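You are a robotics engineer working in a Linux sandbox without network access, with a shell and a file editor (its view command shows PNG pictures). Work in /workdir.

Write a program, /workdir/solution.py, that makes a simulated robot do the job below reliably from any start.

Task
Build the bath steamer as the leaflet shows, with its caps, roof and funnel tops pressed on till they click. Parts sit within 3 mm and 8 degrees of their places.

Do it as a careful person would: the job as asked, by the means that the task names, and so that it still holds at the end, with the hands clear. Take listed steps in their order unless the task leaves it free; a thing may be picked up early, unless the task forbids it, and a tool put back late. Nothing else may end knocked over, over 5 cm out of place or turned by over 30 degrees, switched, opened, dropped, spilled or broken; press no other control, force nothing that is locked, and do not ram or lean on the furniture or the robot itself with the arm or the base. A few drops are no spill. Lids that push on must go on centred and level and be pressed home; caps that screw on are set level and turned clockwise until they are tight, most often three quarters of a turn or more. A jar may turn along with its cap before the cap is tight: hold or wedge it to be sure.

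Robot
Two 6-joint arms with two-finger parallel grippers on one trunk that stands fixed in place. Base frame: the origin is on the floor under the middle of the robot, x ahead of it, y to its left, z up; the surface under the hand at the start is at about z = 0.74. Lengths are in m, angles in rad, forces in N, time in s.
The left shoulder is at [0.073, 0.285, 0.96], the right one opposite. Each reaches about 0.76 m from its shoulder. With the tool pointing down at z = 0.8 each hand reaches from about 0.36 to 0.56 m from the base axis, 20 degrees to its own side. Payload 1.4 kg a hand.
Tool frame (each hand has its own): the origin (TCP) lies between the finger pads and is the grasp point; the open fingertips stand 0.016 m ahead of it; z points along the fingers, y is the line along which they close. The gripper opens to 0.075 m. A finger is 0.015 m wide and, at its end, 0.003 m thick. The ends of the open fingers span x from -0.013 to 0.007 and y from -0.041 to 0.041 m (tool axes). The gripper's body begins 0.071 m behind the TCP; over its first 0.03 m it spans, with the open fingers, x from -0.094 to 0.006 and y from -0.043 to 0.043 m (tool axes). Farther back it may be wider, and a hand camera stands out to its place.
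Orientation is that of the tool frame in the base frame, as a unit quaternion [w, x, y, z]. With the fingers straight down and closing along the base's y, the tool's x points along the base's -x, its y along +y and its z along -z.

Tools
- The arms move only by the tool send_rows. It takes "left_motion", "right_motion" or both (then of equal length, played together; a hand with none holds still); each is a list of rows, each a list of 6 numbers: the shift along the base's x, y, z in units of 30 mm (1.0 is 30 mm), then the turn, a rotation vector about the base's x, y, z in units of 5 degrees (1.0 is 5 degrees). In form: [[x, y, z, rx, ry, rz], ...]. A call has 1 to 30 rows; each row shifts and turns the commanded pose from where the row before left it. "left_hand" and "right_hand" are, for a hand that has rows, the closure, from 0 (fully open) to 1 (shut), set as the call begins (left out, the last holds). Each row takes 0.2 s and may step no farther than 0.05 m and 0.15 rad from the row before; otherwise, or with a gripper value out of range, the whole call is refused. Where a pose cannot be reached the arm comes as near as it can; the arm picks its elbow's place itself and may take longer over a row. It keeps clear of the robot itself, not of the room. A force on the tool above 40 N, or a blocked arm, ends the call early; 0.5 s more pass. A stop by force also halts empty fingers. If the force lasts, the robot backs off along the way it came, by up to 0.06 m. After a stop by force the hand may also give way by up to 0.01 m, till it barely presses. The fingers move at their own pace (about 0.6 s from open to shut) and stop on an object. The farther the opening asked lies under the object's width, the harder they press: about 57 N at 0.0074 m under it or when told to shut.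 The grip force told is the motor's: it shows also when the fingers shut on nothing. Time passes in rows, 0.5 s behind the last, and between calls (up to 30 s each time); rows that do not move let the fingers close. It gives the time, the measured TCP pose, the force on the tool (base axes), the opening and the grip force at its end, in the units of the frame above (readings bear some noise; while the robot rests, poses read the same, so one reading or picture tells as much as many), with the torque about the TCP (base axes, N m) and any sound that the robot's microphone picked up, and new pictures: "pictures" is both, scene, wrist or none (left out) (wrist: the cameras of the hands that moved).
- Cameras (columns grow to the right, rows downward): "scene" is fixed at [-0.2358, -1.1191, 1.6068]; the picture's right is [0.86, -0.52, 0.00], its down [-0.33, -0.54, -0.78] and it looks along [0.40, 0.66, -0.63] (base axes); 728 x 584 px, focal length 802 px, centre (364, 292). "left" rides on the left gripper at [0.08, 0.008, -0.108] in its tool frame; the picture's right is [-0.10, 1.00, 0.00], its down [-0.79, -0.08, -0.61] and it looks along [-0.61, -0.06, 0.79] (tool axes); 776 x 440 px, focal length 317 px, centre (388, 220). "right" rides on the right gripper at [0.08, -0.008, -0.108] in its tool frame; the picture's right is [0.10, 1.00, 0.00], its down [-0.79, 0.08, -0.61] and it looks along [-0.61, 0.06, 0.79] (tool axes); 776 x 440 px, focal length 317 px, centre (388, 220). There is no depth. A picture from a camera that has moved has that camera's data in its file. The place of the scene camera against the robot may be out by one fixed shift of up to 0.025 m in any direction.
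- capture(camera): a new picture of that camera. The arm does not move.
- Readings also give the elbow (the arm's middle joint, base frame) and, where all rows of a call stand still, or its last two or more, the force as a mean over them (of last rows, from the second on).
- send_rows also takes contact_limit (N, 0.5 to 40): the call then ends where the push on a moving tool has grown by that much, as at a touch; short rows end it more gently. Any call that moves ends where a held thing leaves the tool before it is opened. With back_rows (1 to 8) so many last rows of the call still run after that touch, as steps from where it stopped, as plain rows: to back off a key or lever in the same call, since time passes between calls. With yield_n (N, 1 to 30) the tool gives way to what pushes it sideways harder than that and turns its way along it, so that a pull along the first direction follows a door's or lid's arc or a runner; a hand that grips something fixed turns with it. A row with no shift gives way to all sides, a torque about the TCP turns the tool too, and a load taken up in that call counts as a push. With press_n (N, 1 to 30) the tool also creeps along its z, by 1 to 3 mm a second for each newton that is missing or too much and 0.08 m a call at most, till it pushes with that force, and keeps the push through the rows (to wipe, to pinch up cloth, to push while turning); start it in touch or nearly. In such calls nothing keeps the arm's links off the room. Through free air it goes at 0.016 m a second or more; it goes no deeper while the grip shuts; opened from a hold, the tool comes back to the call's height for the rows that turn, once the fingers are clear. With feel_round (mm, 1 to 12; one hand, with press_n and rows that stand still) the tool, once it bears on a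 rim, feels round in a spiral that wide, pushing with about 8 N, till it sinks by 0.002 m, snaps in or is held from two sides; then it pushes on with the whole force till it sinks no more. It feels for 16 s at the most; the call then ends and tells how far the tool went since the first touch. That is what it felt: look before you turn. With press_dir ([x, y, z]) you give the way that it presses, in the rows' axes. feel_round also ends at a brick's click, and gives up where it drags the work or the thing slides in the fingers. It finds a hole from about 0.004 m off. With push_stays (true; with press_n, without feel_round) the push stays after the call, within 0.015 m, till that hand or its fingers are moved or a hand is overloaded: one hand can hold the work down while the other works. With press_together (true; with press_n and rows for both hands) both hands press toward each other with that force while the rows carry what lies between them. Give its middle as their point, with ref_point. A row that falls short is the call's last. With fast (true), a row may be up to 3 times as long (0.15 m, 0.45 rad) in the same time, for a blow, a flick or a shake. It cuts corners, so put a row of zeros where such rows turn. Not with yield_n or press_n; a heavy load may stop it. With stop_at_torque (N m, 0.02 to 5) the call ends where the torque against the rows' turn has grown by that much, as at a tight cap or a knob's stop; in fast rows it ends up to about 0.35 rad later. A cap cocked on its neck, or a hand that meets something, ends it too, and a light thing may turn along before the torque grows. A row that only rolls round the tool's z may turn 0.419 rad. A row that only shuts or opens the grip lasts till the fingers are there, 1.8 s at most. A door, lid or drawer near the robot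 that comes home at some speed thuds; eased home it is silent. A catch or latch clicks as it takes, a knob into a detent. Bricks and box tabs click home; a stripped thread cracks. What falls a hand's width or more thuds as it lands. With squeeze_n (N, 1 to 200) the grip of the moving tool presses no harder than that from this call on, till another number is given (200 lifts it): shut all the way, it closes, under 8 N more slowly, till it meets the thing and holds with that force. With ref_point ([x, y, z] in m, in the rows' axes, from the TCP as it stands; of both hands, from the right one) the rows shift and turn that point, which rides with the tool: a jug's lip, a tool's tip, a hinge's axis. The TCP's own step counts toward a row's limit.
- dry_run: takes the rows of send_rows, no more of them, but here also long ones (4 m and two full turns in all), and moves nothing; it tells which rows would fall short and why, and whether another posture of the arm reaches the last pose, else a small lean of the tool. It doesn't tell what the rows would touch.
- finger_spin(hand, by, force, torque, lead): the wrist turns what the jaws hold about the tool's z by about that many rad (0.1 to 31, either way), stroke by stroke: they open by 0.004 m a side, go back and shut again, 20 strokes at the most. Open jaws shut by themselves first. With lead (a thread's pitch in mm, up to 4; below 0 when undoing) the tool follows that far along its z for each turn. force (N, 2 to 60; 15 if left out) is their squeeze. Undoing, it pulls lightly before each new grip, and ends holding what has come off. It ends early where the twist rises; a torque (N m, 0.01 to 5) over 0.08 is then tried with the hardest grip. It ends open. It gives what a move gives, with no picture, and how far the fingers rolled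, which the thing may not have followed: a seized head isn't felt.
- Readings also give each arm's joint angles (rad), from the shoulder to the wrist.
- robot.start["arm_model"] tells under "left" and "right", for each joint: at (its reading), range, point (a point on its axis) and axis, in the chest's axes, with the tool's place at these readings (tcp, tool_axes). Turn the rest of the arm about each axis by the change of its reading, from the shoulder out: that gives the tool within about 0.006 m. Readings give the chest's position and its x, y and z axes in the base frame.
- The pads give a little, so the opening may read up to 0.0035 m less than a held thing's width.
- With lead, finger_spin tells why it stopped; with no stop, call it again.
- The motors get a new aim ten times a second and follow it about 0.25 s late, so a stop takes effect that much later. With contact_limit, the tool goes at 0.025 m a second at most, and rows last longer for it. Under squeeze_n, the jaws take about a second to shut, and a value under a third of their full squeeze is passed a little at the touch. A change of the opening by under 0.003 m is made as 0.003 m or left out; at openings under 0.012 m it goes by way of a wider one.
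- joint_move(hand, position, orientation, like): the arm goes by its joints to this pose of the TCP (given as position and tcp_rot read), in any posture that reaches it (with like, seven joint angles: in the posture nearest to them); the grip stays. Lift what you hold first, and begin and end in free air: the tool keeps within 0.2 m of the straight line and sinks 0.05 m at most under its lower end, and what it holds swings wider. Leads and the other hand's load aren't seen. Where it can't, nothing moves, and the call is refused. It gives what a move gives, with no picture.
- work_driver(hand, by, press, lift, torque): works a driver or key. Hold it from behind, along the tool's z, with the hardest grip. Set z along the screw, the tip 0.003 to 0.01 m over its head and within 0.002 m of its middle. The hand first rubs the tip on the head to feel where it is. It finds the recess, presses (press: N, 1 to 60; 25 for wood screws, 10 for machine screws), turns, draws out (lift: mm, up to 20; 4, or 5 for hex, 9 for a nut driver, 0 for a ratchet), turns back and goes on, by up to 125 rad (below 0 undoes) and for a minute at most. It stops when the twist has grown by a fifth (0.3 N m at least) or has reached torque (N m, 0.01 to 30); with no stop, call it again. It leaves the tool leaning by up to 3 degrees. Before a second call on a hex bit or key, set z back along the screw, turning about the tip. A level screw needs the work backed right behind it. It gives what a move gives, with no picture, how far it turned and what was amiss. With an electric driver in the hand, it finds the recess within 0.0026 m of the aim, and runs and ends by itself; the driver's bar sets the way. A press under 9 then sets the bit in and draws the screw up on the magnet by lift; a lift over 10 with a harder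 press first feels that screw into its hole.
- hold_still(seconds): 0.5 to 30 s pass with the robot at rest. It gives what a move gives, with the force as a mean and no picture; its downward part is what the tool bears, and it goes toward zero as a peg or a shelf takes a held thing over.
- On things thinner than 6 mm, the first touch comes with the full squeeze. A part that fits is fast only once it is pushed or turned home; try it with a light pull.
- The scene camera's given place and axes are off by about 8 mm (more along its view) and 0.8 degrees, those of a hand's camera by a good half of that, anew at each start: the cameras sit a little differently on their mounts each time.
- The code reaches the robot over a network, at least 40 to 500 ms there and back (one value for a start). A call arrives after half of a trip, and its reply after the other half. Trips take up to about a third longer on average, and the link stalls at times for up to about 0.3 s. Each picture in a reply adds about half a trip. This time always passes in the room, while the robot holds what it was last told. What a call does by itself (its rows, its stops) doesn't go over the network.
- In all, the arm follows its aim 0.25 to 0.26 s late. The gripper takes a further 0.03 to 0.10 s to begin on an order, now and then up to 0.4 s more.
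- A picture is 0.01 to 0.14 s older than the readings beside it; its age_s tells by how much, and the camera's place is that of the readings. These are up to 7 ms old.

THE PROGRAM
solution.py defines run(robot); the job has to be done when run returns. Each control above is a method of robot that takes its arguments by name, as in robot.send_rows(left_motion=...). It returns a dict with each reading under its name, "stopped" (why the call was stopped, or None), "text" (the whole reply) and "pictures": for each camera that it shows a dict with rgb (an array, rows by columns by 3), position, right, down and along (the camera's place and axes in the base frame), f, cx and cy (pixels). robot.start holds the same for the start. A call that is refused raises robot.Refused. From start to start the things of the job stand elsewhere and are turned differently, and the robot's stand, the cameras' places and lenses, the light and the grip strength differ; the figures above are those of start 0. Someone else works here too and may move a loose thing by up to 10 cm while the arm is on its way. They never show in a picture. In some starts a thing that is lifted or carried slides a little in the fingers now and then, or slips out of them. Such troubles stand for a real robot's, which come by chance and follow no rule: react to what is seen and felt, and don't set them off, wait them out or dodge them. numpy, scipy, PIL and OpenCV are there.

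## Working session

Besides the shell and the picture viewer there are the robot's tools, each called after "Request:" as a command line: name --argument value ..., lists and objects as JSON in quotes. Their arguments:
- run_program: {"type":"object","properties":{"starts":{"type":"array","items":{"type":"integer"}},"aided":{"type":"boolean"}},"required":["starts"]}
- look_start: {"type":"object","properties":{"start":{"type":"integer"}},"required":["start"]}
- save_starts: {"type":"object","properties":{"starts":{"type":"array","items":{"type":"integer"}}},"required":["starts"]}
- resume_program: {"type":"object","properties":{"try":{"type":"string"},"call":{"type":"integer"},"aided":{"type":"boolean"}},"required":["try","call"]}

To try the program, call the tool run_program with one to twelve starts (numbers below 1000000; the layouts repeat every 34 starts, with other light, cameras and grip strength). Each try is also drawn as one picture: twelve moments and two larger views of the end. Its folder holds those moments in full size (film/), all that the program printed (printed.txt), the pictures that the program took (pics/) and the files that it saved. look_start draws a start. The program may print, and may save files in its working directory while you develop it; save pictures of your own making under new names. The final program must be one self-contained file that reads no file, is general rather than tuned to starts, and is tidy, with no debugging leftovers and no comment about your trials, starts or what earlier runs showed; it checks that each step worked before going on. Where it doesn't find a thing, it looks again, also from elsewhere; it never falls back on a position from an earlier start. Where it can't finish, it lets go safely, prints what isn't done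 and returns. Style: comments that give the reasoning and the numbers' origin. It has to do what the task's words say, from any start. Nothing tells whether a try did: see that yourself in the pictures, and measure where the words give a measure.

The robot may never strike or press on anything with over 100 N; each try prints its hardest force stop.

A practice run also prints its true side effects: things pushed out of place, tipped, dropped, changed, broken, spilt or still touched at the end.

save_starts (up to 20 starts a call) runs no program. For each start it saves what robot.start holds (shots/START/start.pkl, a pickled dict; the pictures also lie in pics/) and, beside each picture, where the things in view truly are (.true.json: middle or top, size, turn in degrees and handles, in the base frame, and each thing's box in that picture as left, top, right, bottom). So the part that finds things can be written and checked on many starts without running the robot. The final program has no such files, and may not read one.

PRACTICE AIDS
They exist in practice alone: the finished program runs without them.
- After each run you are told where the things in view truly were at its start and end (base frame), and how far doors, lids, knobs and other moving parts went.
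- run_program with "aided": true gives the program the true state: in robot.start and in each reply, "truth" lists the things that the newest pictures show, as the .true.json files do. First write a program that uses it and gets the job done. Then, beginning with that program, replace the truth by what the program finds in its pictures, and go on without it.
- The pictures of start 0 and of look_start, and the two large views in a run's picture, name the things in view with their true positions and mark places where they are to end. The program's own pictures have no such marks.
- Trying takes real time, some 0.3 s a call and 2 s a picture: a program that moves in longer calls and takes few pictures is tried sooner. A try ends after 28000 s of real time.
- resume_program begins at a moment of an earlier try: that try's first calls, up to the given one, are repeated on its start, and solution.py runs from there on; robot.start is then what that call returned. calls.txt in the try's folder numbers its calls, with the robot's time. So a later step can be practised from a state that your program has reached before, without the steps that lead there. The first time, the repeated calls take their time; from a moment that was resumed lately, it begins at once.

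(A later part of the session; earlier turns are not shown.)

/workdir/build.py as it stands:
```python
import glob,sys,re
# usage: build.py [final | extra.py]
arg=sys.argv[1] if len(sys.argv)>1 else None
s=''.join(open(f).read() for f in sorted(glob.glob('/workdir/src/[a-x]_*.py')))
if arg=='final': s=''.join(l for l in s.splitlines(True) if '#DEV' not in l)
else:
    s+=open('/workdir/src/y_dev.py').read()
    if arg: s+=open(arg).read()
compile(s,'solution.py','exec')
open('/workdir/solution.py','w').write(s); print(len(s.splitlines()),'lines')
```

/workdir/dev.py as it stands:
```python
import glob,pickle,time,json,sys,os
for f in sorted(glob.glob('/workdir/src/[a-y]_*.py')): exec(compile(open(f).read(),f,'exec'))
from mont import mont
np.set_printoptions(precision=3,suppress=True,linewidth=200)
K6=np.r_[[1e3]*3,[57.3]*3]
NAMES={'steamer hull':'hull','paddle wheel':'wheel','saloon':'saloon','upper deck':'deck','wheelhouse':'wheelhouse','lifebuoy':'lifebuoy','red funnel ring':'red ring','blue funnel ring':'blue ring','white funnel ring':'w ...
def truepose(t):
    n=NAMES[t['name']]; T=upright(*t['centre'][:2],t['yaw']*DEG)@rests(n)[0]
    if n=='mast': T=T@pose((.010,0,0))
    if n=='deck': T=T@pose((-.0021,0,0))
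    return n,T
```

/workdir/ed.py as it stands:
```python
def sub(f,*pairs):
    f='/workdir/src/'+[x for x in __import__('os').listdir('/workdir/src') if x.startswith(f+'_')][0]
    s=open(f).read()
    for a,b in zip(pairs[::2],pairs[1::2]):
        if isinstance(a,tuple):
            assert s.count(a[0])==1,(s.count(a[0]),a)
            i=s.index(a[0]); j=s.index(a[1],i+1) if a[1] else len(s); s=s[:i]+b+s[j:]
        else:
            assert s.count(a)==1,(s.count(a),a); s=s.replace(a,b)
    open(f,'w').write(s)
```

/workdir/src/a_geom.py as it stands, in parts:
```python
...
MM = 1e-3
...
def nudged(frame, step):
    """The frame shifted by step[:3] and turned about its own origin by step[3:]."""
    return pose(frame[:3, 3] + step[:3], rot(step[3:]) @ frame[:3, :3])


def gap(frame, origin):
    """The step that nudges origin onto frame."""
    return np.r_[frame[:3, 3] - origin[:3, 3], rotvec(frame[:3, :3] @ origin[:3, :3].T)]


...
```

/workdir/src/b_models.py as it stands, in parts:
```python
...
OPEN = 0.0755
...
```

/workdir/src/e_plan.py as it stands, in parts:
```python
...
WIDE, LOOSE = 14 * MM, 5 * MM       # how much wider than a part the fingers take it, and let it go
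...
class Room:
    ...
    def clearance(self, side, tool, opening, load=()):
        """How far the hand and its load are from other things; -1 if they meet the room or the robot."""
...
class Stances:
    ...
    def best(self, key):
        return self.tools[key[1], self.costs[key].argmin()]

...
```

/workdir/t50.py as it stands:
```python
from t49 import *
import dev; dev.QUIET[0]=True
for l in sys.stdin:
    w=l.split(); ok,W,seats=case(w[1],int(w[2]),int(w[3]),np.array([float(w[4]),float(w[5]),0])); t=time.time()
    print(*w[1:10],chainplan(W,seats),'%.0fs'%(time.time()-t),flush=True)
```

```bash
cd /workdir && cat src/f_arm.py && cat src/y_dev.py
```

```text
# ---------------------------------------------------------------- moving

TOUCH = 9.0      # N; a rise in force that the joints' friction alone doesn't give


class Trouble(Exception):
    """A step didn't go as meant; the job looks again and has another go."""


class Arm:
    """One arm. Poses named 'tool' are true ones; 'read' and 'command' are as the motors have them."""

    def __init__(self, robot, world, side):
        self.robot, self.world, self.side = robot, world, side
        self.mount = MOUNTS[side]
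        self.held = self.hold = None       # the thing in the fingers, and its pose in the tool's frame
        self.width = 0.0                   # the opening with which it was taken
        self.trim = np.zeros(6)            # added to the aim to make up for friction and give
        self.clicks = 0
        self.note(robot.start)
        self.aim = self.command = self.read

    def note(self, reply):
        self.reply = reply
        turn = Rotation.from_quat(np.roll(reply[self.side + "_tcp_rot"], -1))
        self.read = pose(reply[self.side + "_position"], turn.as_matrix())
        self.opening = reply[self.side + "_grip_width"]
        self.force = np.array(reply[self.side + "_force"])
        picture = (reply.get("pictures") or {}).get(self.side)
        self.shot = picture and (picture, self.read, self.opening)

    @property
    def tool(self):
        return self.world.tool(self.side, self.read)[0]

    @property
    def load(self):
        return [(self.held.solids, self.hold)] if self.held else []

    def send(self, commands, opening=None, **options):
        """Play commanded poses, one a row."""
        if opening is not None:
            options[self.side + "_hand"] = float(np.clip(1 - opening / OPEN, 0, 1))
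        rows = np.array([gap(b, a) for a, b in zip([self.command] + commands, commands)])
        options[self.side + "_motion"] = (rows / np.repeat((30 * MM, 5 * DEG), 3)).tolist()
        self.note(self.robot.send_rows(**options))
        self.clicks += any(sound in str(self.reply.get("heard")) for sound in ("snap", "click"))
        # After a stop or a row that fell short, the robot's next row starts from where it got to.
        stopped, short = self.reply["stopped"], "out of reach" in self.reply["text"]
        self.command = self.read if stopped or short else commands[-1]
        self.trim *= not (stopped or short)
        self.aim = nudged(self.command, -self.trim)
        sent(self, commands, options)  #DEV
        if self.held and self.opening < 0.6 * self.width:
            self.held.last, dropped, self.held = self.tool @ self.hold, self.held, None
            raise Trouble(f"the {dropped} slipped out of the fingers")
        if stopped or norm(gap(self.command, commands[-1])[:3]) > 0.02:
            raise Trouble(f"the {self.side} arm stopped: {stopped or 'out of reach'}")

    def play(self, way, pace=0.04, pictures="none", **options):
        """Follow a list of readings in rows of at most pace (m) and 0.13 rad."""
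        # A picture is older than the readings beside it, so the arm first comes to rest.
        way = [nudged(read, self.trim) for read in way + way[-1:] * 2 * (pictures != "none")]
        while way:
            commands = [self.command]
            while way and len(commands) <= 30:
                step = gap(way[0], commands[-1])
                count = 1 + int(max(norm(step[:3]) / pace, norm(step[3:]) / 0.13))
                commands.append(way.pop(0) if count == 1 else nudged(commands[-1], step / count))
            self.send(commands[1:], pictures="none" if way else pictures, **options)

    def move(self, tool, pace=0.02, **options):
        """Go straight to a pose."""
        self.play([self.world.reading(self.side, tool)], pace, **options)

    def steer(self, tool, level=0.6, height=0.0, turn=0.0, pace=0.01):
        """Move, and trim the next command by the given shares of the miss. What counts,
        and is returned, is by how much the held thing or else the fingertips miss."""
        self.move(tool, pace)
        point = pose(self.hold[:3, 3] if self.held else HEEL)
        miss, most = gap(self.tool @ point, tool @ point), np.repeat((20 * MM, 9 * DEG), 3)
        self.trim = (self.trim - miss * (level, level, height, turn, turn, turn)).clip(-most, most)
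        return miss[:3]

    def settle(self, tool, within, way=UP):
        """Come down on a pose in three steps, trimming the aim. A joint that reverses sticks and then
        jumps, so a miss is not steered out on the spot: the hand goes up and comes down once more."""
        idle = max(self.force[2], 0)
        for slack in (1, 1.5, 2, 3.5):
            for height in (6, 3, 0):
                miss = self.steer(shifted(tool, way * height * MM), 0.6, 0.5)
                if miss[2] > 3 * MM and self.force[2] > idle + TOUCH:
                    raise Trouble(f"the {self.side} hand has come down on something")
            if norm(miss[:2]) < within * slack and abs(miss[2]) < 1.3 * MM * slack:
                return
            log("  resettle", miss * 1e3, self.force)  #DEV
            if abs(self.trim[:3]).max() > 14 * MM:
                break
            self.move(shifted(tool, way * 11 * MM), 0.01)
        raise Trouble(f"the {self.side} hand doesn't get to its aim")

    def fingers(self, opening, **options):
        self.send([self.command] * 2, opening, **options)

    def raised(self, tool, height):
        """The pose that much higher, leaned outward as far as the wrist then needs."""
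        axis = np.cross(tool[:3, 3] - shoulder(self.side), UP)
        tools = np.array([nudged(tool, np.r_[UP * height, axis / norm(axis) * lean * DEG])
                          for lean in (*range(0, 46, 2), *range(-2, -20, -2))])
        return tools[np.minimum(self.world.leeway(self.side, tools), min(height, 0.05)).argmax()]

    def route(self, goal, opening):
        """Poses that lead to the goal: straight up as far as needed, across by the joints, and straight down."""
        world, side, room, start = self.world, self.side, Room(self.world), self.tool

        def climb(tool, level):
            height = max(level - tool[2, 3], 0)
            return [tool] + [self.raised(tool, h) for h in np.linspace(0, height, 1 + int(np.ceil(height / 0.025)))[1:]]

        def across(a, b):
            ends = world.joints(side, np.array([a, b]))
            count = 3 + int(max(norm(gap(b, a)[:3]) / 0.03, np.ptp(ends, axis=0).max() / 0.11))
            return [world.tool(side, chain(side, joints)[0])[0] for joints in np.linspace(*ends, count)[1:-1]]

        def risk(way):
            """By how much a way lacks 2 cm of clearance; right over its ends less will do."""
            aside = [min(norm(gap(tool, end) * (1, 1, 0, 0.1, 0.1, 0.1)) for end in (start, goal)) for tool in way]
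            clear = np.array([room.clearance(side, tool, opening, self.load) for tool in way])
            return (np.minimum(0.02, 0.5 * np.array(aside)) - clear).clip(0).sum() + 0.1 * (clear < 0).sum()

        ways = []
        levels = np.arange(max(start[2, 3], goal[2, 3]) - 0.06, 1.02, 0.03)
        for drawn_in, level in itertools.product((False, True), [min(start[2, 3], goal[2, 3]) + 0.02, *levels]):
            up, down = climb(start, level), climb(goal, level)
            stops = [up[-1], down[-1]]
            if drawn_in:       # round the leaflet, and away from the wall while the hand turns
                joints = world.joints(side, np.array(stops))
                joints[:, 0], joints[:, 1:5] = np.minimum(joints[:, 0].mean(), 0.5), (0.15, 1.6, 1.25, np.pi / 2)
                joints[:, 0] = joints[:, 0].clip(0.35 if side == "left" else -1)
                stops[1:1] = [chain(side, q)[0] for q in joints]
            middle = [tool for a, b in itertools.pairwise(stops) for tool in across(a, b)]
            # Each corner is given twice, as the lagging arm would cut it.
            ways.append((risk(middle), up[1:] + up[1:][-1:] + middle + down[1:][-1:] + down[::-1]))
            if ways[-1][0] < 0.002:
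                break
        worst = min(way[0] for way in ways)  #DEV
        if worst > 0.02: log("poor route", CALLS[0], float(worst), len(ways))  #DEV
        return min(ways, key=lambda way: way[0])[1]

    def travel(self, goal, opening=None, **options):
        if self.world.leeway(self.side, goal) < -0.2:
            raise Trouble(f"the {self.side} arm doesn't reach that far")
        way = self.route(goal, max(self.opening, opening or 0))
        self.trim[:] = 0
        self.play([self.world.reading(self.side, tool) for tool in way], 0.045, opening=opening, **options)
        # Friction leaves the arm up to 3 mm and 0.6 degrees off. More means that
        # something is in the way or, without a push, that the robot has cut a command short.
        miss, slack = gap(self.read, self.command), np.repeat((3 * MM, 0.6 * DEG), 3)
        if norm(miss / slack) > 3: log("  ! off", CALLS[0], miss * K6, self.force)  #DEV
        if norm(miss[:3]) > 8 * MM and norm(self.force) > 10:
            raise Trouble(f"the {self.side} hand has met something")
        self.aim = self.command = nudged(self.command, miss - miss.clip(-slack, slack))

    def rise(self, height, aside=0.0, **options):
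        """Go up from where the hand is, which also ends any push downward."""
        start = self.world.tool(self.side, self.aim)[0]
        start[2, 3] = self.tool[2, 3]
        start = shifted(start, aside)
        self.move(self.raised(start, height) if self.world.leeway(self.side, shifted(start, UP * height)) < -0.03
                  else shifted(start, UP * height), 0.012, **options)

    def view(self):
        """The newest picture, with the held thing measured in it."""
        if not self.shot:
            self.send([self.command], pictures="wrist")
        look, self.shot = Look(self.world, self.side, self.shot, self.mount), None
        if self.held:
            self.measure_hold(look)
        return look

    def measure_hold(self, look):
        """The pads fix a thing across the fingers, but along them it can slide and swivel."""
        part = look.tool @ self.hold      # nor do they set how a round body is turned about its axis
        axis = part[:3, 1 if self.held.kind == "wheel" else 2] * (5 * DEG if self.held.kind in ("wheel", "mast") else 0)
        spin = np.r_[np.cross(axis, apply(look.tool, HEEL) - part[:3, 3]), axis]
        body, fits = [(self.held.solids, inv(pose(HEEL)) @ self.hold)], []
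        for slack, span, reaches in ((1, 0, (5, 3, 2)), (4, 24, (10, 6, 4, 3, 2))):
            prior = belief((1.5 * slack, 0.5, 0.7 * slack), (0.5, 0.7 * slack ** 2, 0.5), look.tool[:3, :3])
            prior = inv(inv(prior) + np.outer(spin, spin))
            fits.append(look.view.fit(body, look.tool @ pose(HEEL), look.others(), prior, span, reaches))
            if fits[-1].share > 0.7:
                break
        fit = fits[-1] if fits[-1].share > fits[0].share + 0.12 and fits[-1].support > fits[0].support + 8 else fits[0]
        note(look, self.held, fit, 1)  #DEV
        log("  hold", fit.share, gap(inv(look.tool) @ fit.frame, pose(HEEL)) * K6)  #DEV
        if fit.share > FOUND:
            self.hold = inv(look.tool) @ fit.frame @ body[0][1]
            look.seen.add(self.held)
        look.load = self.load

    def find_mount(self, shots):
        """The camera sits up to 2 cm off its given place, mostly along its view. The fingers'
        outline tells by how much, and is fitted from several distances so as not to lock on wrongly."""
        picture, read, _ = shots[0]
        axes = Rotation.from_matrix(np.c_[picture["right"], picture["down"], picture["along"]])
        given, tries = inv(read) @ pose(picture["position"], axes.as_matrix()), []
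        views = [Look(self.world, self.side, shot, given).view for shot in shots]
        for depth in np.arange(-24, 25, 6) * MM:
            frame, prior, span, support = pose(given[:3, 2] * depth), belief(8, 0.3), 50, 0
            for view, (_, _, opening) in zip(views, shots):
                view.frame = given
                fit = view.fit(gripper_bodies(self.side, opening), frame, [], prior, span,
                               (10, 6, 4, 3, 2) if span else (4, 3, 2))
                frame, prior, span, support = fit.frame, prior + fit.info, 0, support + fit.support
            tries.append((support, frame))
        self.mount = inv(max(tries, key=lambda t: t[0])[1]) @ given
        self.tries = tries  #DEV
        log("mount", gap(self.mount, given) * K6, np.array([t[0] for t in tries]))  #DEV

import pickle, time
K6=np.r_[[1e3]*3,[57.3]*3]
np.set_printoptions(precision=1,suppress=True,linewidth=200)
CALLS=[0]; SENT=[]; LOGS=[]; NPIC=[0]; QUIET=[False]
def log(*a):
    s=' '.join(('%.2f'%x if isinstance(x,float) else str(x)) for x in a)
    if QUIET[0]:
        with open('log.txt','a') as f: f.write(s+'\n')
    else: print(s)
def note(look,thing,fit,x):
    if hasattr(look.view,'last'): look.__dict__.setdefault('notes',[]).append((thing.kind,fit,x,look.view.last))
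def sent(arm,batch,options):
    r=arm.reply
    SENT.append(dict(side=arm.side,cmd=batch[-1],read=arm.read,F=arm.force,T=r[arm.side+'_torque'],w=arm.opening,text=r['text'],n=CALLS[0],opt={k:v for k,v in options.items() if 'motion' not in k}))
    extra={k:v for k,v in r.items() if not k.startswith(('left','right','chest')) and k not in('text','pictures','clock','truth','stops so far') and not k.startswith('stopped') and v}
    if 'out of reach' in r['text']: log('  !',CALLS[0],[l for l in r['text'].split('\n') if 'out of reach' in l][0][55:250])
    if extra: log('  !',CALLS[0],extra)
def drawlook(look,s=2):
    im=cv2.resize(look.view.rgb[:,:,::-1].clip(0,255).astype('u1'),None,fx=s,fy=s,interpolation=cv2.INTER_CUBIC)
    for kind,fit,x,last in getattr(look,'notes',[]):
        if x<0 and fit.share<.4: continue
        for a,b,su,m in zip(*last[:4]):
            cv2.circle(im,tuple(((a+.5)*s).astype(int).tolist()),1,(0,255,0) if su>.2 and abs(m)<1 else (0,0,255) if su>.2 else (255,0,255),-1)
    im=im[::-1,::-1].copy()
    for kind,fit,x,last in getattr(look,'notes',[]):
        if x>0 or fit.share>.4: cv2.putText(im,'%s %.2f'%(kind,fit.share),tuple(((look.view.size-last[0].max(0))*s).astype(int).tolist()),0,.5,(255,255,255),1)
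    return im
def shown(look):
    cv2.imwrite('l%04d.jpg'%CALLS[0],drawlook(look))
    bad=['%s:%.2f'%(a,f.share) for a,f,x,_ in getattr(look,'notes',[]) if x>0 and f.share<.55]
    if bad: log('  look',CALLS[0],*bad)
class Counted:
    def __init__(s,r): s.r=r; s.start=r.start; s.Refused=r.Refused
    def __getattr__(s,k):
        def f(**a):
            out=getattr(s.r,k)(**a); CALLS[0]+=1; return out
        return f
def tilts_of(p): return [round(np.arctan2(-T[2,0],-T[2,2])/DEG) for T in (p.pick,p.place)] if p.cost<np.inf else ''
def state(job):
    w=job.world
    return dict(errors=w.errors,spread=w.spread,bare=w.bare,looked=w.looked,failed=w.failed,things=[(t.frame,None if t.seat is None else [s is t.seat for s in STEPS].index(True),t.last,t.berth,t.votes) for t in w.things],
      arms={s:(a.mount,a.command,a.trim,a.hold,a.width,a.held and w.things.index(a.held)) for s,a in job.arms.items()},busy=job.arm.side,calls=CALLS[0])
def checkpoint(job):
    pickle.dump(state(job),open('c%04d.pkl'%CALLS[0],'wb'))
    if CALLS[0]>LIMIT[0]: raise SystemExit
def restore(w,c,job=None):
    w.errors,w.spread,w.bare,w.looked,w.failed=c['errors'],c['spread'],c['bare']*1.0,c['looked'],c['failed']
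    for t,(f,s,l,b,v) in zip(w.things,c['things']): t.frame,t.seat,t.last,t.berth,t.votes=f,None if s is None else STEPS[s],l,b,v
    if job:
        for s,a in job.arms.items():
            a.mount,a.command,a.trim,a.hold,a.width,h=c['arms'][s]; a.shot=None; a.held=h and w.things[h]
        job.arm=job.arms[c['busy']]; CALLS[0]=c['calls']
RESUME=None
LIMIT=[1200]
_run=run
def run(robot):
    QUIET[0]=True; t=time.time()
    if RESUME:
        import base64,zlib
        Job.survey=lambda job:restore(job.world,pickle.loads(zlib.decompress(base64.b64decode(RESUME))),job)
    try: _run(Counted(robot))
    except SystemExit: print('limit')
    finally:
        pickle.dump(SENT,open('sent.pkl','wb')); log('real',time.time()-t,'cpu',time.process_time(),'calls',CALLS[0])
```

```bash
cd /workdir && cat src/g_job.py
```

```text
# ---------------------------------------------------------------- the job

# Views that between them cover the table: swing, radius, twist and tilt as for polar().
SURVEY = {"left": np.array([(-5, 0.22, -30, 0), (-45, 0.33, 0, 0), (-35, 0.22, 60, 0), (-5, 0.34, 90, 0),
                            (-5, 0.42, 0, 8), (-5, 0.42, -30, 8), (-15, 0.5, 0, 22)]),
          "right": np.array([(-45, 0.22, 30, 0), (-45, 0.28, 0, 0), (-35, 0.42, -30, 8), (-15, 0.42, 0, 8),
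                             (-15, 0.5, 0, 22), (15, 0.5, 0, 22), (15, 0.34, 30, 0), (15, 0.34, 60, 0),
                             (-25, 0.28, 60, 0), (-45, 0.28, 60, 0)])}
# Searches go by these views with some more swing and twist, at some height, and take less and less as a find.
SWEEPS = ((-8, 0, 0.93, 0.55), (0, 0, 0.97, 0.5), (4, 25, 0.93, 0.45), (-4, -25, 0.93, 0.45))
STANDING = ("mast", "lifebuoy", "sailor", "captain")     # nothing holds these in their seats
# Sideways offsets (mm) for further tries at a pin or socket, along and across the
# fingers' heading. The camera judges least well along it.
PROBES = ((0, 0), (0, 0), (1.6, 0), (-1.6, 0), (0, 1.4), (0, -1.4), (3.2, 0), (-3.2, 0))


class Job:
    def __init__(self, robot):
        self.world = World()
        self.arms = {side: Arm(robot, self.world, side) for side in SIDES}
        self.arm = None        # the one that is at work
        self.tried = None      # the arm and the pose that it is making for
        self.lately = collections.deque(maxlen=5)      # the things that the last pictures showed
        self.resets = collections.Counter()
        self.troubles = (Trouble, robot.Refused)

    def use(self, side):
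        """Give an arm the table to itself."""
        if self.arm and self.arm.side != side:
            self.arm.travel(PARKED[self.arm.side])
        self.arm = self.arms[side]
        return self.arm

    # ---- looking

    def missing(self):
        return [thing for thing in self.world.things
                if thing.frame is None and not thing.seat and all(thing is not arm.held for arm in self.arms.values())]

    def lookout(self, side, place, z=0.97):
        return self.arms[side].raised(polar(side, *place, z=z - 0.1), 0.1)

    def survey(self):
        shots = []
        for side in ("right", "left"):
            arm = self.arms[side]
            first = arm.shot
            arm.travel(PARKED[side], 0.03, pictures="wrist")
            arm.find_mount([first, arm.shot])
            shots += [(arm, first), (arm, arm.shot)]
        for side in ("right", "left"):
            arm = self.use(side)
            for place in SURVEY[side]:
                with contextlib.suppress(*self.troubles):
                    arm.travel(self.lookout(side, place), OPEN, pictures="wrist")
                    shots.append((arm, arm.shot))
        self.map_out(shots)

    def map_out(self, shots):
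        """Go through the pictures forth, back and forth, as the first pass starts from readings that are degrees off.
        A find needs two more pictures to bear it out: from one side, a figure's hat passes for a cap or a ring."""
        world = self.world
        for least, order in ((0.65, 1), (0.55, -1), (0.5, 1)):
            world.start_over()
            seen = collections.Counter()
            for arm, shot in shots[::order]:
                seen.update(self.take_in(Look(world, arm.side, shot, arm.mount), False, least).seen)
            log("seen", least, [(t, seen[t]) for t in world.things if seen[t] < 3])  #DEV
            for thing in world.known():
                if seen[thing] < 3:
                    world.lose(thing)
        log("missing", self.missing())  #DEV

    def take_in(self, look, astray, least):
        look.follow()
        for thing in self.world.known():
            if thing.doubts > 1 and not thing.seat:
                self.world.lose(thing)
        look.discover(self.missing(), astray, least)
        return look

    def look(self, least=0.55):
        """Take a picture, and measure the held thing and all that is in view."""
        look = self.take_in(self.arm.view(), True, least)
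        self.lately.append(look.seen)
        shown(look)  #DEV
        return look

    def views_of(self, point):
        """Poses from which a hand sees a point from near and from different sides, best just ahead of its fingers."""
        room, views = Room(self.world), []
        sides = sorted(SIDES, key=lambda side: norm(point - shoulder(side)) - 0.1 * (side == self.arm.side))
        for twist in np.array([0, 50, -50, 90, -90]) * DEG:
            for back, side in itertools.product((0.03, 0.08, 0.13, 0.18), sides):
                x, y, _ = point - shoulder(side)
                heading = np.arctan2(y, x) + twist
                tool = hand_pose(apply(upright(*point[:2], heading, 0.87), (-back, 0, 0)), heading, 0)
                tool = self.arms[side].raised(tool, 0.05)
                if self.world.leeway(side, tool) > 0 and room.clearance(side, tool, OPEN) > 0.012:
                    views.append((side, tool))
                    break
        return views

    def search(self, thing):
        """Look for a thing, first where it was or is glimpsed, then all over the table, each time from other places."""
        swing, twist, z, least = SWEEPS[thing.searches % len(SWEEPS)]
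        thing.askew, thing.searches = thing.searches > 1, thing.searches + 1
        thing.glimpses, where, near, room = 0, np.array([0.35, 0, 1.0]), [], Room(self.world)
        views = [(side, self.lookout(side, place + (swing, 0, twist, 0), z))
                 for side in SIDES for place in SURVEY[side]]
        views = [view for view in views if self.world.leeway(*view) > -0.05 and room.clearance(*view, OPEN) > 0]
        while views and thing.frame is None:
            if thing.last is not None and norm(thing.last[:3, 3] - where) > 0.04:
                where, near = thing.last[:3, 3], self.views_of(thing.last[:3, 3])
            views.sort(key=lambda view: norm(view[1][:2, 3] - where[:2]) + 0.15 * (view[0] != self.arm.side))
            side, tool = (near or views).pop(0)
            arm = self.use(side)
            arm.travel(tool, None if arm.held else OPEN, pictures="wrist")
            self.look(least)
        thing.searches *= thing.frame is None
        return thing.frame is not None

    def beside(self, tool):
        """A pose 6 cm to one side, from which a held slab doesn't hide the steamer."""
        arm, room = self.arm, Room(self.world)
        tools = [arm.raised(shifted(tool, tool[:3, 1] * aside), 0.02) for aside in (0.06, -0.06)]
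        tools = [t for t in tools if room.clearance(arm.side, t, arm.opening, arm.load) > 0.012]
        return max(tools, key=lambda t: self.world.leeway(arm.side, t), default=arm.raised(tool, 0.05))

    def approach(self, thing, goal, opening=None):
        """Travel to a pose by a thing, making sure on the way and there that it hasn't been moved."""
        world, arm, planned, sighted = self.world, self.arm, thing.frame, False
        group = world.steamer() if thing is world.hull else [thing]
        nearby = self.beside(goal()) if arm.held and arm.held.kind in SLABS else arm.raised(goal(), 0.05)
        for there in (False, True):
            arm.travel(goal() if there else nearby, opening, pictures="wrist")
            share = self.look().best_share(group)
            if share < FOUND:
                share = self.look().best_share(group)
            blind = all(seen.isdisjoint(group) for seen in self.lately)
            if there and (blind or share < (ABSENT if sighted else FOUND)) and thing.frame is not None:
                world.lose(thing)
            if thing.frame is None or (
                    abs(gap(alike(thing.kind, thing.frame, planned), planned)) > np.repeat((0.012, 0.2), 3)).any():
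                raise Trouble(f"the {thing} isn't where it was")
            if world.hull.frame is None:
                raise Trouble("the hull isn't where it was")
            sighted = FOUND < share < 1

    # ---- handling

    @staticmethod
    def sidestep(thing, frame, tool, width):
        step = way_out(thing.kind, inv(frame) @ tool, width) if frame[2, 2] > 0.9 else None
        return np.zeros(3) if step is None else step

    def reach(self, thing, plan):
        """Bring the open fingers to a grip on a thing; gives the thing's frame as the grip means it."""
        arm = self.use(plan.side)

        def part():
            return alike(thing.kind, thing.frame, plan.pick @ inv(plan.grip.frame))

        top = apply(thing.frame, cloud(thing.kind))[:, 2].max()
        rise = UP * np.clip(top + 0.012 - apply(plan.pick, HEEL)[2], 0.015, HOVER)
        rise += part()[:3, :3] @ self.sidestep(thing, part(), plan.pick, plan.grip.width)
        self.tried = (plan.side, plan.pick)
        self.approach(thing, lambda: shifted(part() @ plan.grip.frame, rise), min(plan.grip.width + WIDE, OPEN))
        arm.steer(shifted(part() @ plan.grip.frame, rise * (1 - 0.006 / rise[2])), height=0.6)
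        arm.settle(part() @ plan.grip.frame, 1.2 * MM, rise / rise[2])
        log("  at", gap(arm.tool, part() @ plan.grip.frame) * K6, arm.force)  #DEV
        return part()

    def grasp(self, thing, plan):
        part, arm = self.reach(thing, plan), self.arm
        arm.fingers(0)
        log("  width", arm.opening * 1e3, plan.grip.width * 1e3, arm.force)  #DEV
        if abs(arm.opening - plan.grip.width) > 5.5 * MM:
            arm.fingers(plan.grip.width + WIDE)
            raise Trouble(f"the fingers missed the {thing}")
        # Closing centres the part between the fingers and leaves the rest of the miss.
        miss = (inv(arm.tool) @ part @ plan.grip.frame)[:3, 3] * (1, 0, 1)
        return pose(miss) @ inv(plan.grip.frame)

    def pick(self, thing, plan):
        hold, arm = self.grasp(thing, plan), self.arm
        arm.held, arm.hold, arm.width, thing.askew = thing, hold, arm.opening, False
        self.world.put(thing, None)
        self.tried = (plan.side, plan.place)
        arm.rise(0.025)

    def let_go(self, frame, seat=None):
        """Take the push off the held part, which now rests in that pose, open, and draw the fingers off it."""
        arm, thing = self.arm, self.arm.held
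        thing.seat, arm.held = seat, None
        thing.berth = seat and inv(self.world.hull.frame) @ frame
        self.world.put(thing, frame)
        thing.votes = 50.0
        arm.rise(0)
        arm.fingers(max(arm.width + LOOSE + MM, 13 * MM))
        top = apply(frame, cloud(thing.kind))[:, 2].max()
        step = frame[:3, :3] @ self.sidestep(thing, frame, arm.tool, arm.width)
        if top - apply(arm.tool, HEEL)[2] > HOVER:
            arm.rise(HOVER, step)
        arm.rise(max(top + 0.015 - apply(arm.tool, HEEL)[2], 0.025), pictures="wrist")
        self.look()
        log("  sits", gap(thing.frame, frame) * K6 if thing.frame is not None else None, thing.doubts)  #DEV

    def holder(self, frame, near):
        """The tool pose that puts the held part in a pose, as it now lies in the fingers."""
        arm = self.arm
        return alike(arm.held.kind, frame, near @ arm.hold) @ inv(arm.hold)

    def check_hold(self, tool):
        arm = self.arm
        if self.world.leeway(arm.side, tool) < -0.05 or (
                Room(self.world).clearance(arm.side, tool, arm.width + 2 * MM) < -1.5 * MM):
            raise Trouble(f"the {arm.held} lies too far askew in the fingers")

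    def set_down(self, plan):
        arm, frame = self.arm, plan.place @ inv(plan.grip.frame)
        self.tried = (plan.side, plan.place)
        arm.travel(shifted(self.holder(frame, plan.place), UP * 0.02), pictures="wrist")
        self.look()
        if Room(self.world).spare(arm.held.kind, frame) < CELL:
            raise Trouble("something else is in that place")
        idle = arm.force[2]
        for height in (10, 3, 0, -2, -4, -6, -8):
            miss = arm.steer(shifted(self.holder(frame, plan.place), UP * height * MM), 0.5, 0.6 * (height > 5))
            # Friction alone keeps the hand up to 2 mm behind its aim.
            if (miss[2] > 3 * MM and height < 0) or (miss[2] > 2 * MM and arm.force[2] > idle + TOUCH):
                return self.let_go(frame)
        raise Trouble(f"no table is felt under the {arm.held}")

    def put_by(self):
        """Set the held part down wherever there is room: so that it rests if possible, or else as it hangs."""
        arm, room = self.arm, Room(self.world)
        kind, hold = arm.held.kind, [Grip(inv(arm.hold), arm.width, 0)]
        hanging = pose(rotation=(hand_pose(UP, 0, 10 * DEG) @ arm.hold)[:3, :3])
        hanging[2, 3] = -apply(hanging, cloud(kind))[:, 2].min()
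        for rest, lift in itertools.product(rests(kind) + [hanging], (0, 5 * MM, 12 * MM)):
            plan = cheapest(None, [Stances(room, kind, shifted(spot, UP * lift), hold, sides=[arm.side])
                                   for spot in room.spots(kind, rest)])
            if plan.cost < np.inf:
                return self.set_down(plan._replace(place=shifted(plan.place, -UP * lift)))
        raise Trouble(f"there is no place for the {kind}")

    def thread(self, seat, aim):
        """Lower the held part onto its pin or into its socket; tells whether it got home.

        The arm gives about 1 mm for 2 N, so a part that stays 4.5 mm behind its aim is resting on something.
        """
        arm, clicks = self.arm, self.arm.clicks
        arm.settle(aim(seat.entry + 3), 0.9 * MM)
        end, idle = 0 if seat.click else -3, arm.force[2]
        heights = [h for h in seat.entry - np.array([-1, 1.5, 4, 7]) if h > end + 1] + [5] * (seat.entry > 16) + [end]
        for height in heights:
            # Once the part is guided, steering against the guide would only push the steamer about.
            miss = arm.steer(aim(height), 0.5 * (height > seat.entry - 3), pace=0.007) / MM
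            log("  h", float(height), miss, arm.force)  #DEV
            if height + miss[2] > seat.entry - 2 and (miss[2] > 4.5 or (miss[2] > 2.5 and arm.force[2] > idle + TOUCH)):
                return False
            if miss[2] > (8 if seat.click else 4.5):
                break
        # A push fit takes 10 to 20 N. The arm bends under that, the more so the more the hand
        # is tilted, and is steered to keep the part in its place and level.
        trim = arm.trim
        while (seat.click and arm.clicks == clicks and arm.force[2] < 30
               and miss[2] < (34 if height + miss[2] < 4 else 12)):
            height -= 2
            miss = arm.steer(aim(height), 0.5, turn=0.6, pace=0.005) / MM
            log("  p", float(height), miss, arm.force, gap(arm.tool, aim(height))[3:] / DEG)  #DEV
        arm.trim = trim
        return arm.clicks > clicks if seat.click else height + miss[2] < 3

    def fit_in(self, seat, plan):
        world, arm = self.world, self.arm

        def aim(height, offset=(0, 0)):
            tool = self.holder(seat_pose(world, seat), plan.place)
            across = tool[:3, 1]
            return shifted(tool, (UP * height + np.cross(across, UP) * offset[0] + across * offset[1]) * MM)

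        for offset in PROBES:
            self.approach(world.hull, lambda: aim(seat.entry + 12))
            self.check_hold(aim(0))
            home = self.thread(seat, functools.partial(aim, offset=offset))
            # The steamer stands loose, so every touch may have shifted it a little.
            world.loosen(world.steamer(), belief((1, 1, 0.05), (0.05, 0.05, 0.5)))
            if home and not seat.click:        # no click has told that the steamer is still there
                arm.rise(0, pictures="wrist")
                if self.look().best_share(world.steamer()) < ABSENT or world.hull.frame is None:
                    raise Trouble("the hull isn't where it was")
            if home:
                return self.let_go(aim(0) @ arm.hold, seat)
            log("  JAM", CALLS[0])  #DEV
            arm.move(aim(seat.entry + 13), 0.008)
        raise Trouble(f"the {seat.kind} doesn't go home")

    def inspect(self, place):
        """Look from near at the parts that just stand in their seats round a place. One that is off
        by more than two thirds of what the task allows counts as loose again, and so is set anew."""
        world = self.world
        parts = [thing for thing in world.steamer()
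                 if thing.kind in STANDING and norm(thing.frame[:3, 3] - place) < 0.06]
        for part in parts:
            world.loosen([part], belief((1, 1, 2), (2.5, 2.5, 8)))
        for side, tool in self.views_of(place)[:3]:
            self.use(side).travel(tool, OPEN, pictures="wrist")
            self.look()
        for part in set(parts) & set(world.known()):
            due = seat_pose(world, part.seat)
            miss = gap(alike(part.kind, part.frame, due), due)
            log("inspect", part, miss * K6, part.doubts)  #DEV
            if (part.doubts > 1 or norm(miss[:3]) > 2.2 * MM or norm(miss[3:]) > 5 * DEG) and self.resets[part] < 2:
                self.resets[part] += 1
                part.seat = None

    def slide(self, thing, plan):
        """Move a thing over the table, held in the fingers or pressed under their tips."""
        (self.reach if plan.grip.pressed else self.grasp)(thing, plan)
        arm, first, down, idle = self.arm, self.arm.tool, np.zeros(3), self.arm.force[2]
        # Friction lifts a hand that is drawn in, so it is aimed well below what it touches.
        while plan.grip.pressed and down[2] > -0.024 and arm.force[2] < idle + TOUCH:
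            down -= UP * 3 * MM
            arm.steer(shifted(first, down), 0.5, turn=0.6)
            log("  press", gap(arm.tool, first) * K6, arm.force)  #DEV
        step = gap(*(tool @ inv(plan.grip.frame) for tool in (plan.place, plan.pick)))
        start, level = thing.frame, arm.tool[2, 3]
        for share in np.linspace(0, 1, 3 + int(norm(step[:3]) / 0.015))[1:]:
            end = nudged(start, step * share)
            arm.move(shifted(end @ inv(start) @ first, down), 0.006)
            log("  slid", gap(arm.tool, end @ inv(start) @ first) * K6, arm.force)  #DEV
            if arm.tool[2, 3] < level - 6 * MM:       # the tips have slid off
                break
        votes = thing.votes
        self.world.put(thing, end)
        thing.votes, arm.trim[:] = votes, 0
        if not plan.grip.pressed:
            arm.fingers(plan.grip.width + WIDE)
        arm.rise(HOVER, pictures="wrist")
        if thing not in self.look().seen and thing.frame is not None:
            self.world.lose(thing)

    # ---- the order of things

    def unblock(self, wanted, seat):
        """Neither arm can carry a part as things stand, so move what is in the way, the part or the steamer."""
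        world = self.world
        thing, plan = clearing(world, wanted, seat)
        log("CLEAR", thing, plan.cost)  #DEV
        if thing:
            self.pick(thing, plan)
            return self.set_down(plan)
        for thing, planner in ((wanted, fetching), (world.hull, freeing)):
            plan = planner(world, wanted)
            log("FETCH", thing, plan.cost)  #DEV
            if plan.cost < np.inf:
                return self.slide(thing, plan)
        world.lose(wanted)      # so that it is looked at afresh, from near
        raise Trouble(f"neither arm can bring the {wanted} to its place")

    def advance(self, seats):
        """Make the next move toward filling the first of these seats."""
        world, seat = self.world, seats[0]
        parts = [thing for thing in world.known() if thing.kind == seat.kind and not thing.seat]
        for arm in self.arms.values():
            if arm.held and world.hull.frame is not None:
                self.use(arm.side)
                return self.put_by()
        for thing in self.missing():
            needed = thing is world.hull or (thing.kind == seat.kind and not parts)
            # A thing that is missing could be in the hand's way, so it is looked for at once.
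            if needed or thing.last is not None or not thing.searches:
                if not self.search(thing) and needed:
                    raise Trouble(f"the {thing} can't be found")
                thing.last = None
                return None
        plan = towing(world, seats)
        if plan.cost < np.inf:
            return self.slide(world.hull, plan)
        plan, direct, thing = min(((*carrying(world, thing, seat), thing) for thing in parts), key=lambda o: o[0].cost)
        log(seat.kind, plan.side, plan.cost, direct, "call", CALLS[0], tilts_of(plan))  #DEV
        if plan.cost == np.inf:
            return self.unblock(thing, seat)
        self.pick(thing, plan)
        if not direct:
            return self.set_down(plan)
        self.fit_in(seat, plan)
        return self.inspect(thing.frame[:3, 3]) if thing.kind in STANDING and thing.frame is not None else None

    def recover(self, trouble):
        """Back off upward, and shun the pose that went wrong."""
        log("TROUBLE", CALLS[0], trouble)  #DEV
        print(f"Setback: {trouble}.")
        if self.tried:
            self.world.failed.append(self.tried)
        with contextlib.suppress(*self.troubles):
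            self.arm.rise(0.03 * (self.arm.tool[2, 3] < 0.93), pictures="wrist")
            self.look()

    def left_to_do(self):
        return [seat for seat in STEPS if not any(thing.seat is seat for thing in self.world.things)]

    def build(self):
        tries = collections.Counter()
        while self.left_to_do():
            seats, self.tried = self.left_to_do(), None
            tries[seats[0]] += 1
            if tries[seats[0]] > 16:
                return
            checkpoint(self)  #DEV
            try:
                self.advance(seats)
            except self.troubles as trouble:
                self.recover(trouble)

    def leave(self):
        """Set down what is still held, and draw the hand away."""
        for _ in range(4):
            try:
                if self.arm.held:
                    self.put_by()
                return self.arm.travel(PARKED[self.arm.side])
            except self.troubles as trouble:
                self.recover(trouble)


def run(robot):
    job = Job(robot)
    job.survey()
    job.build()
    job.leave()
    if job.left_to_do():
        print("Not done:", ", ".join(seat.kind for seat in job.left_to_do()))
```

```bash
cd /workdir && cat > /tmp/e1.py <<'E'
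from ed import sub
sub('e', '''            if cost + 0.3 * plan.cost < best.cost and all(
                    room.clearance(plan.side, nudged(plan.pick, gap(plan.place, plan.pick) * share), OPEN) > 3 * MM
                    for share in (0.2, 0.4, 0.6, 0.8)):''','''            if cost + 0.3 * plan.cost < best.cost and all(
                    room.clearance(plan.side, nudged(plan.pick, gap(plan.place, plan.pick) * share),
                                   plan.grip.width + WIDE) > 3 * MM for share in (0.2, 0.4, 0.6, 0.8)):''')
E
PYTHONPATH=/workdir python3 /tmp/e1.py && python3 build.py && (grep -h FAIL mc1.txt mc2.txt | grep -v captain; echo X 034_start203 146 0 0 0) | timeout 550 python3 t50.py
```

```text
2181 lines
033_start91 75 0 0.06 0.039 cap 0.774 0.371 r0.718 (True, ['fetch8', 'direct1']) 4s
033_start87 307 0 0.088 0.042 red_ring 0.712 -0.052 r0.697 (True, ['fetch8', 'direct6']) 11s
032_start57 70 0 0.057 0.015 cap 0.773 0.345 r0.714 (True, ['fetch8', 'direct1']) 3s
033_start93 264 0 0.086 0.041 white_ring 0.776 -0.356 r0.718 (True, ['fetch8', 'direct3']) 5s
034_start98 187 0 -0.095 -0.02 white_ring 0.134 -0.469 r0.184 (False, []) 5s
034_start203 146 0 0 0 (True, ['fetch8', 'relay7', 'direct2']) 7s
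```

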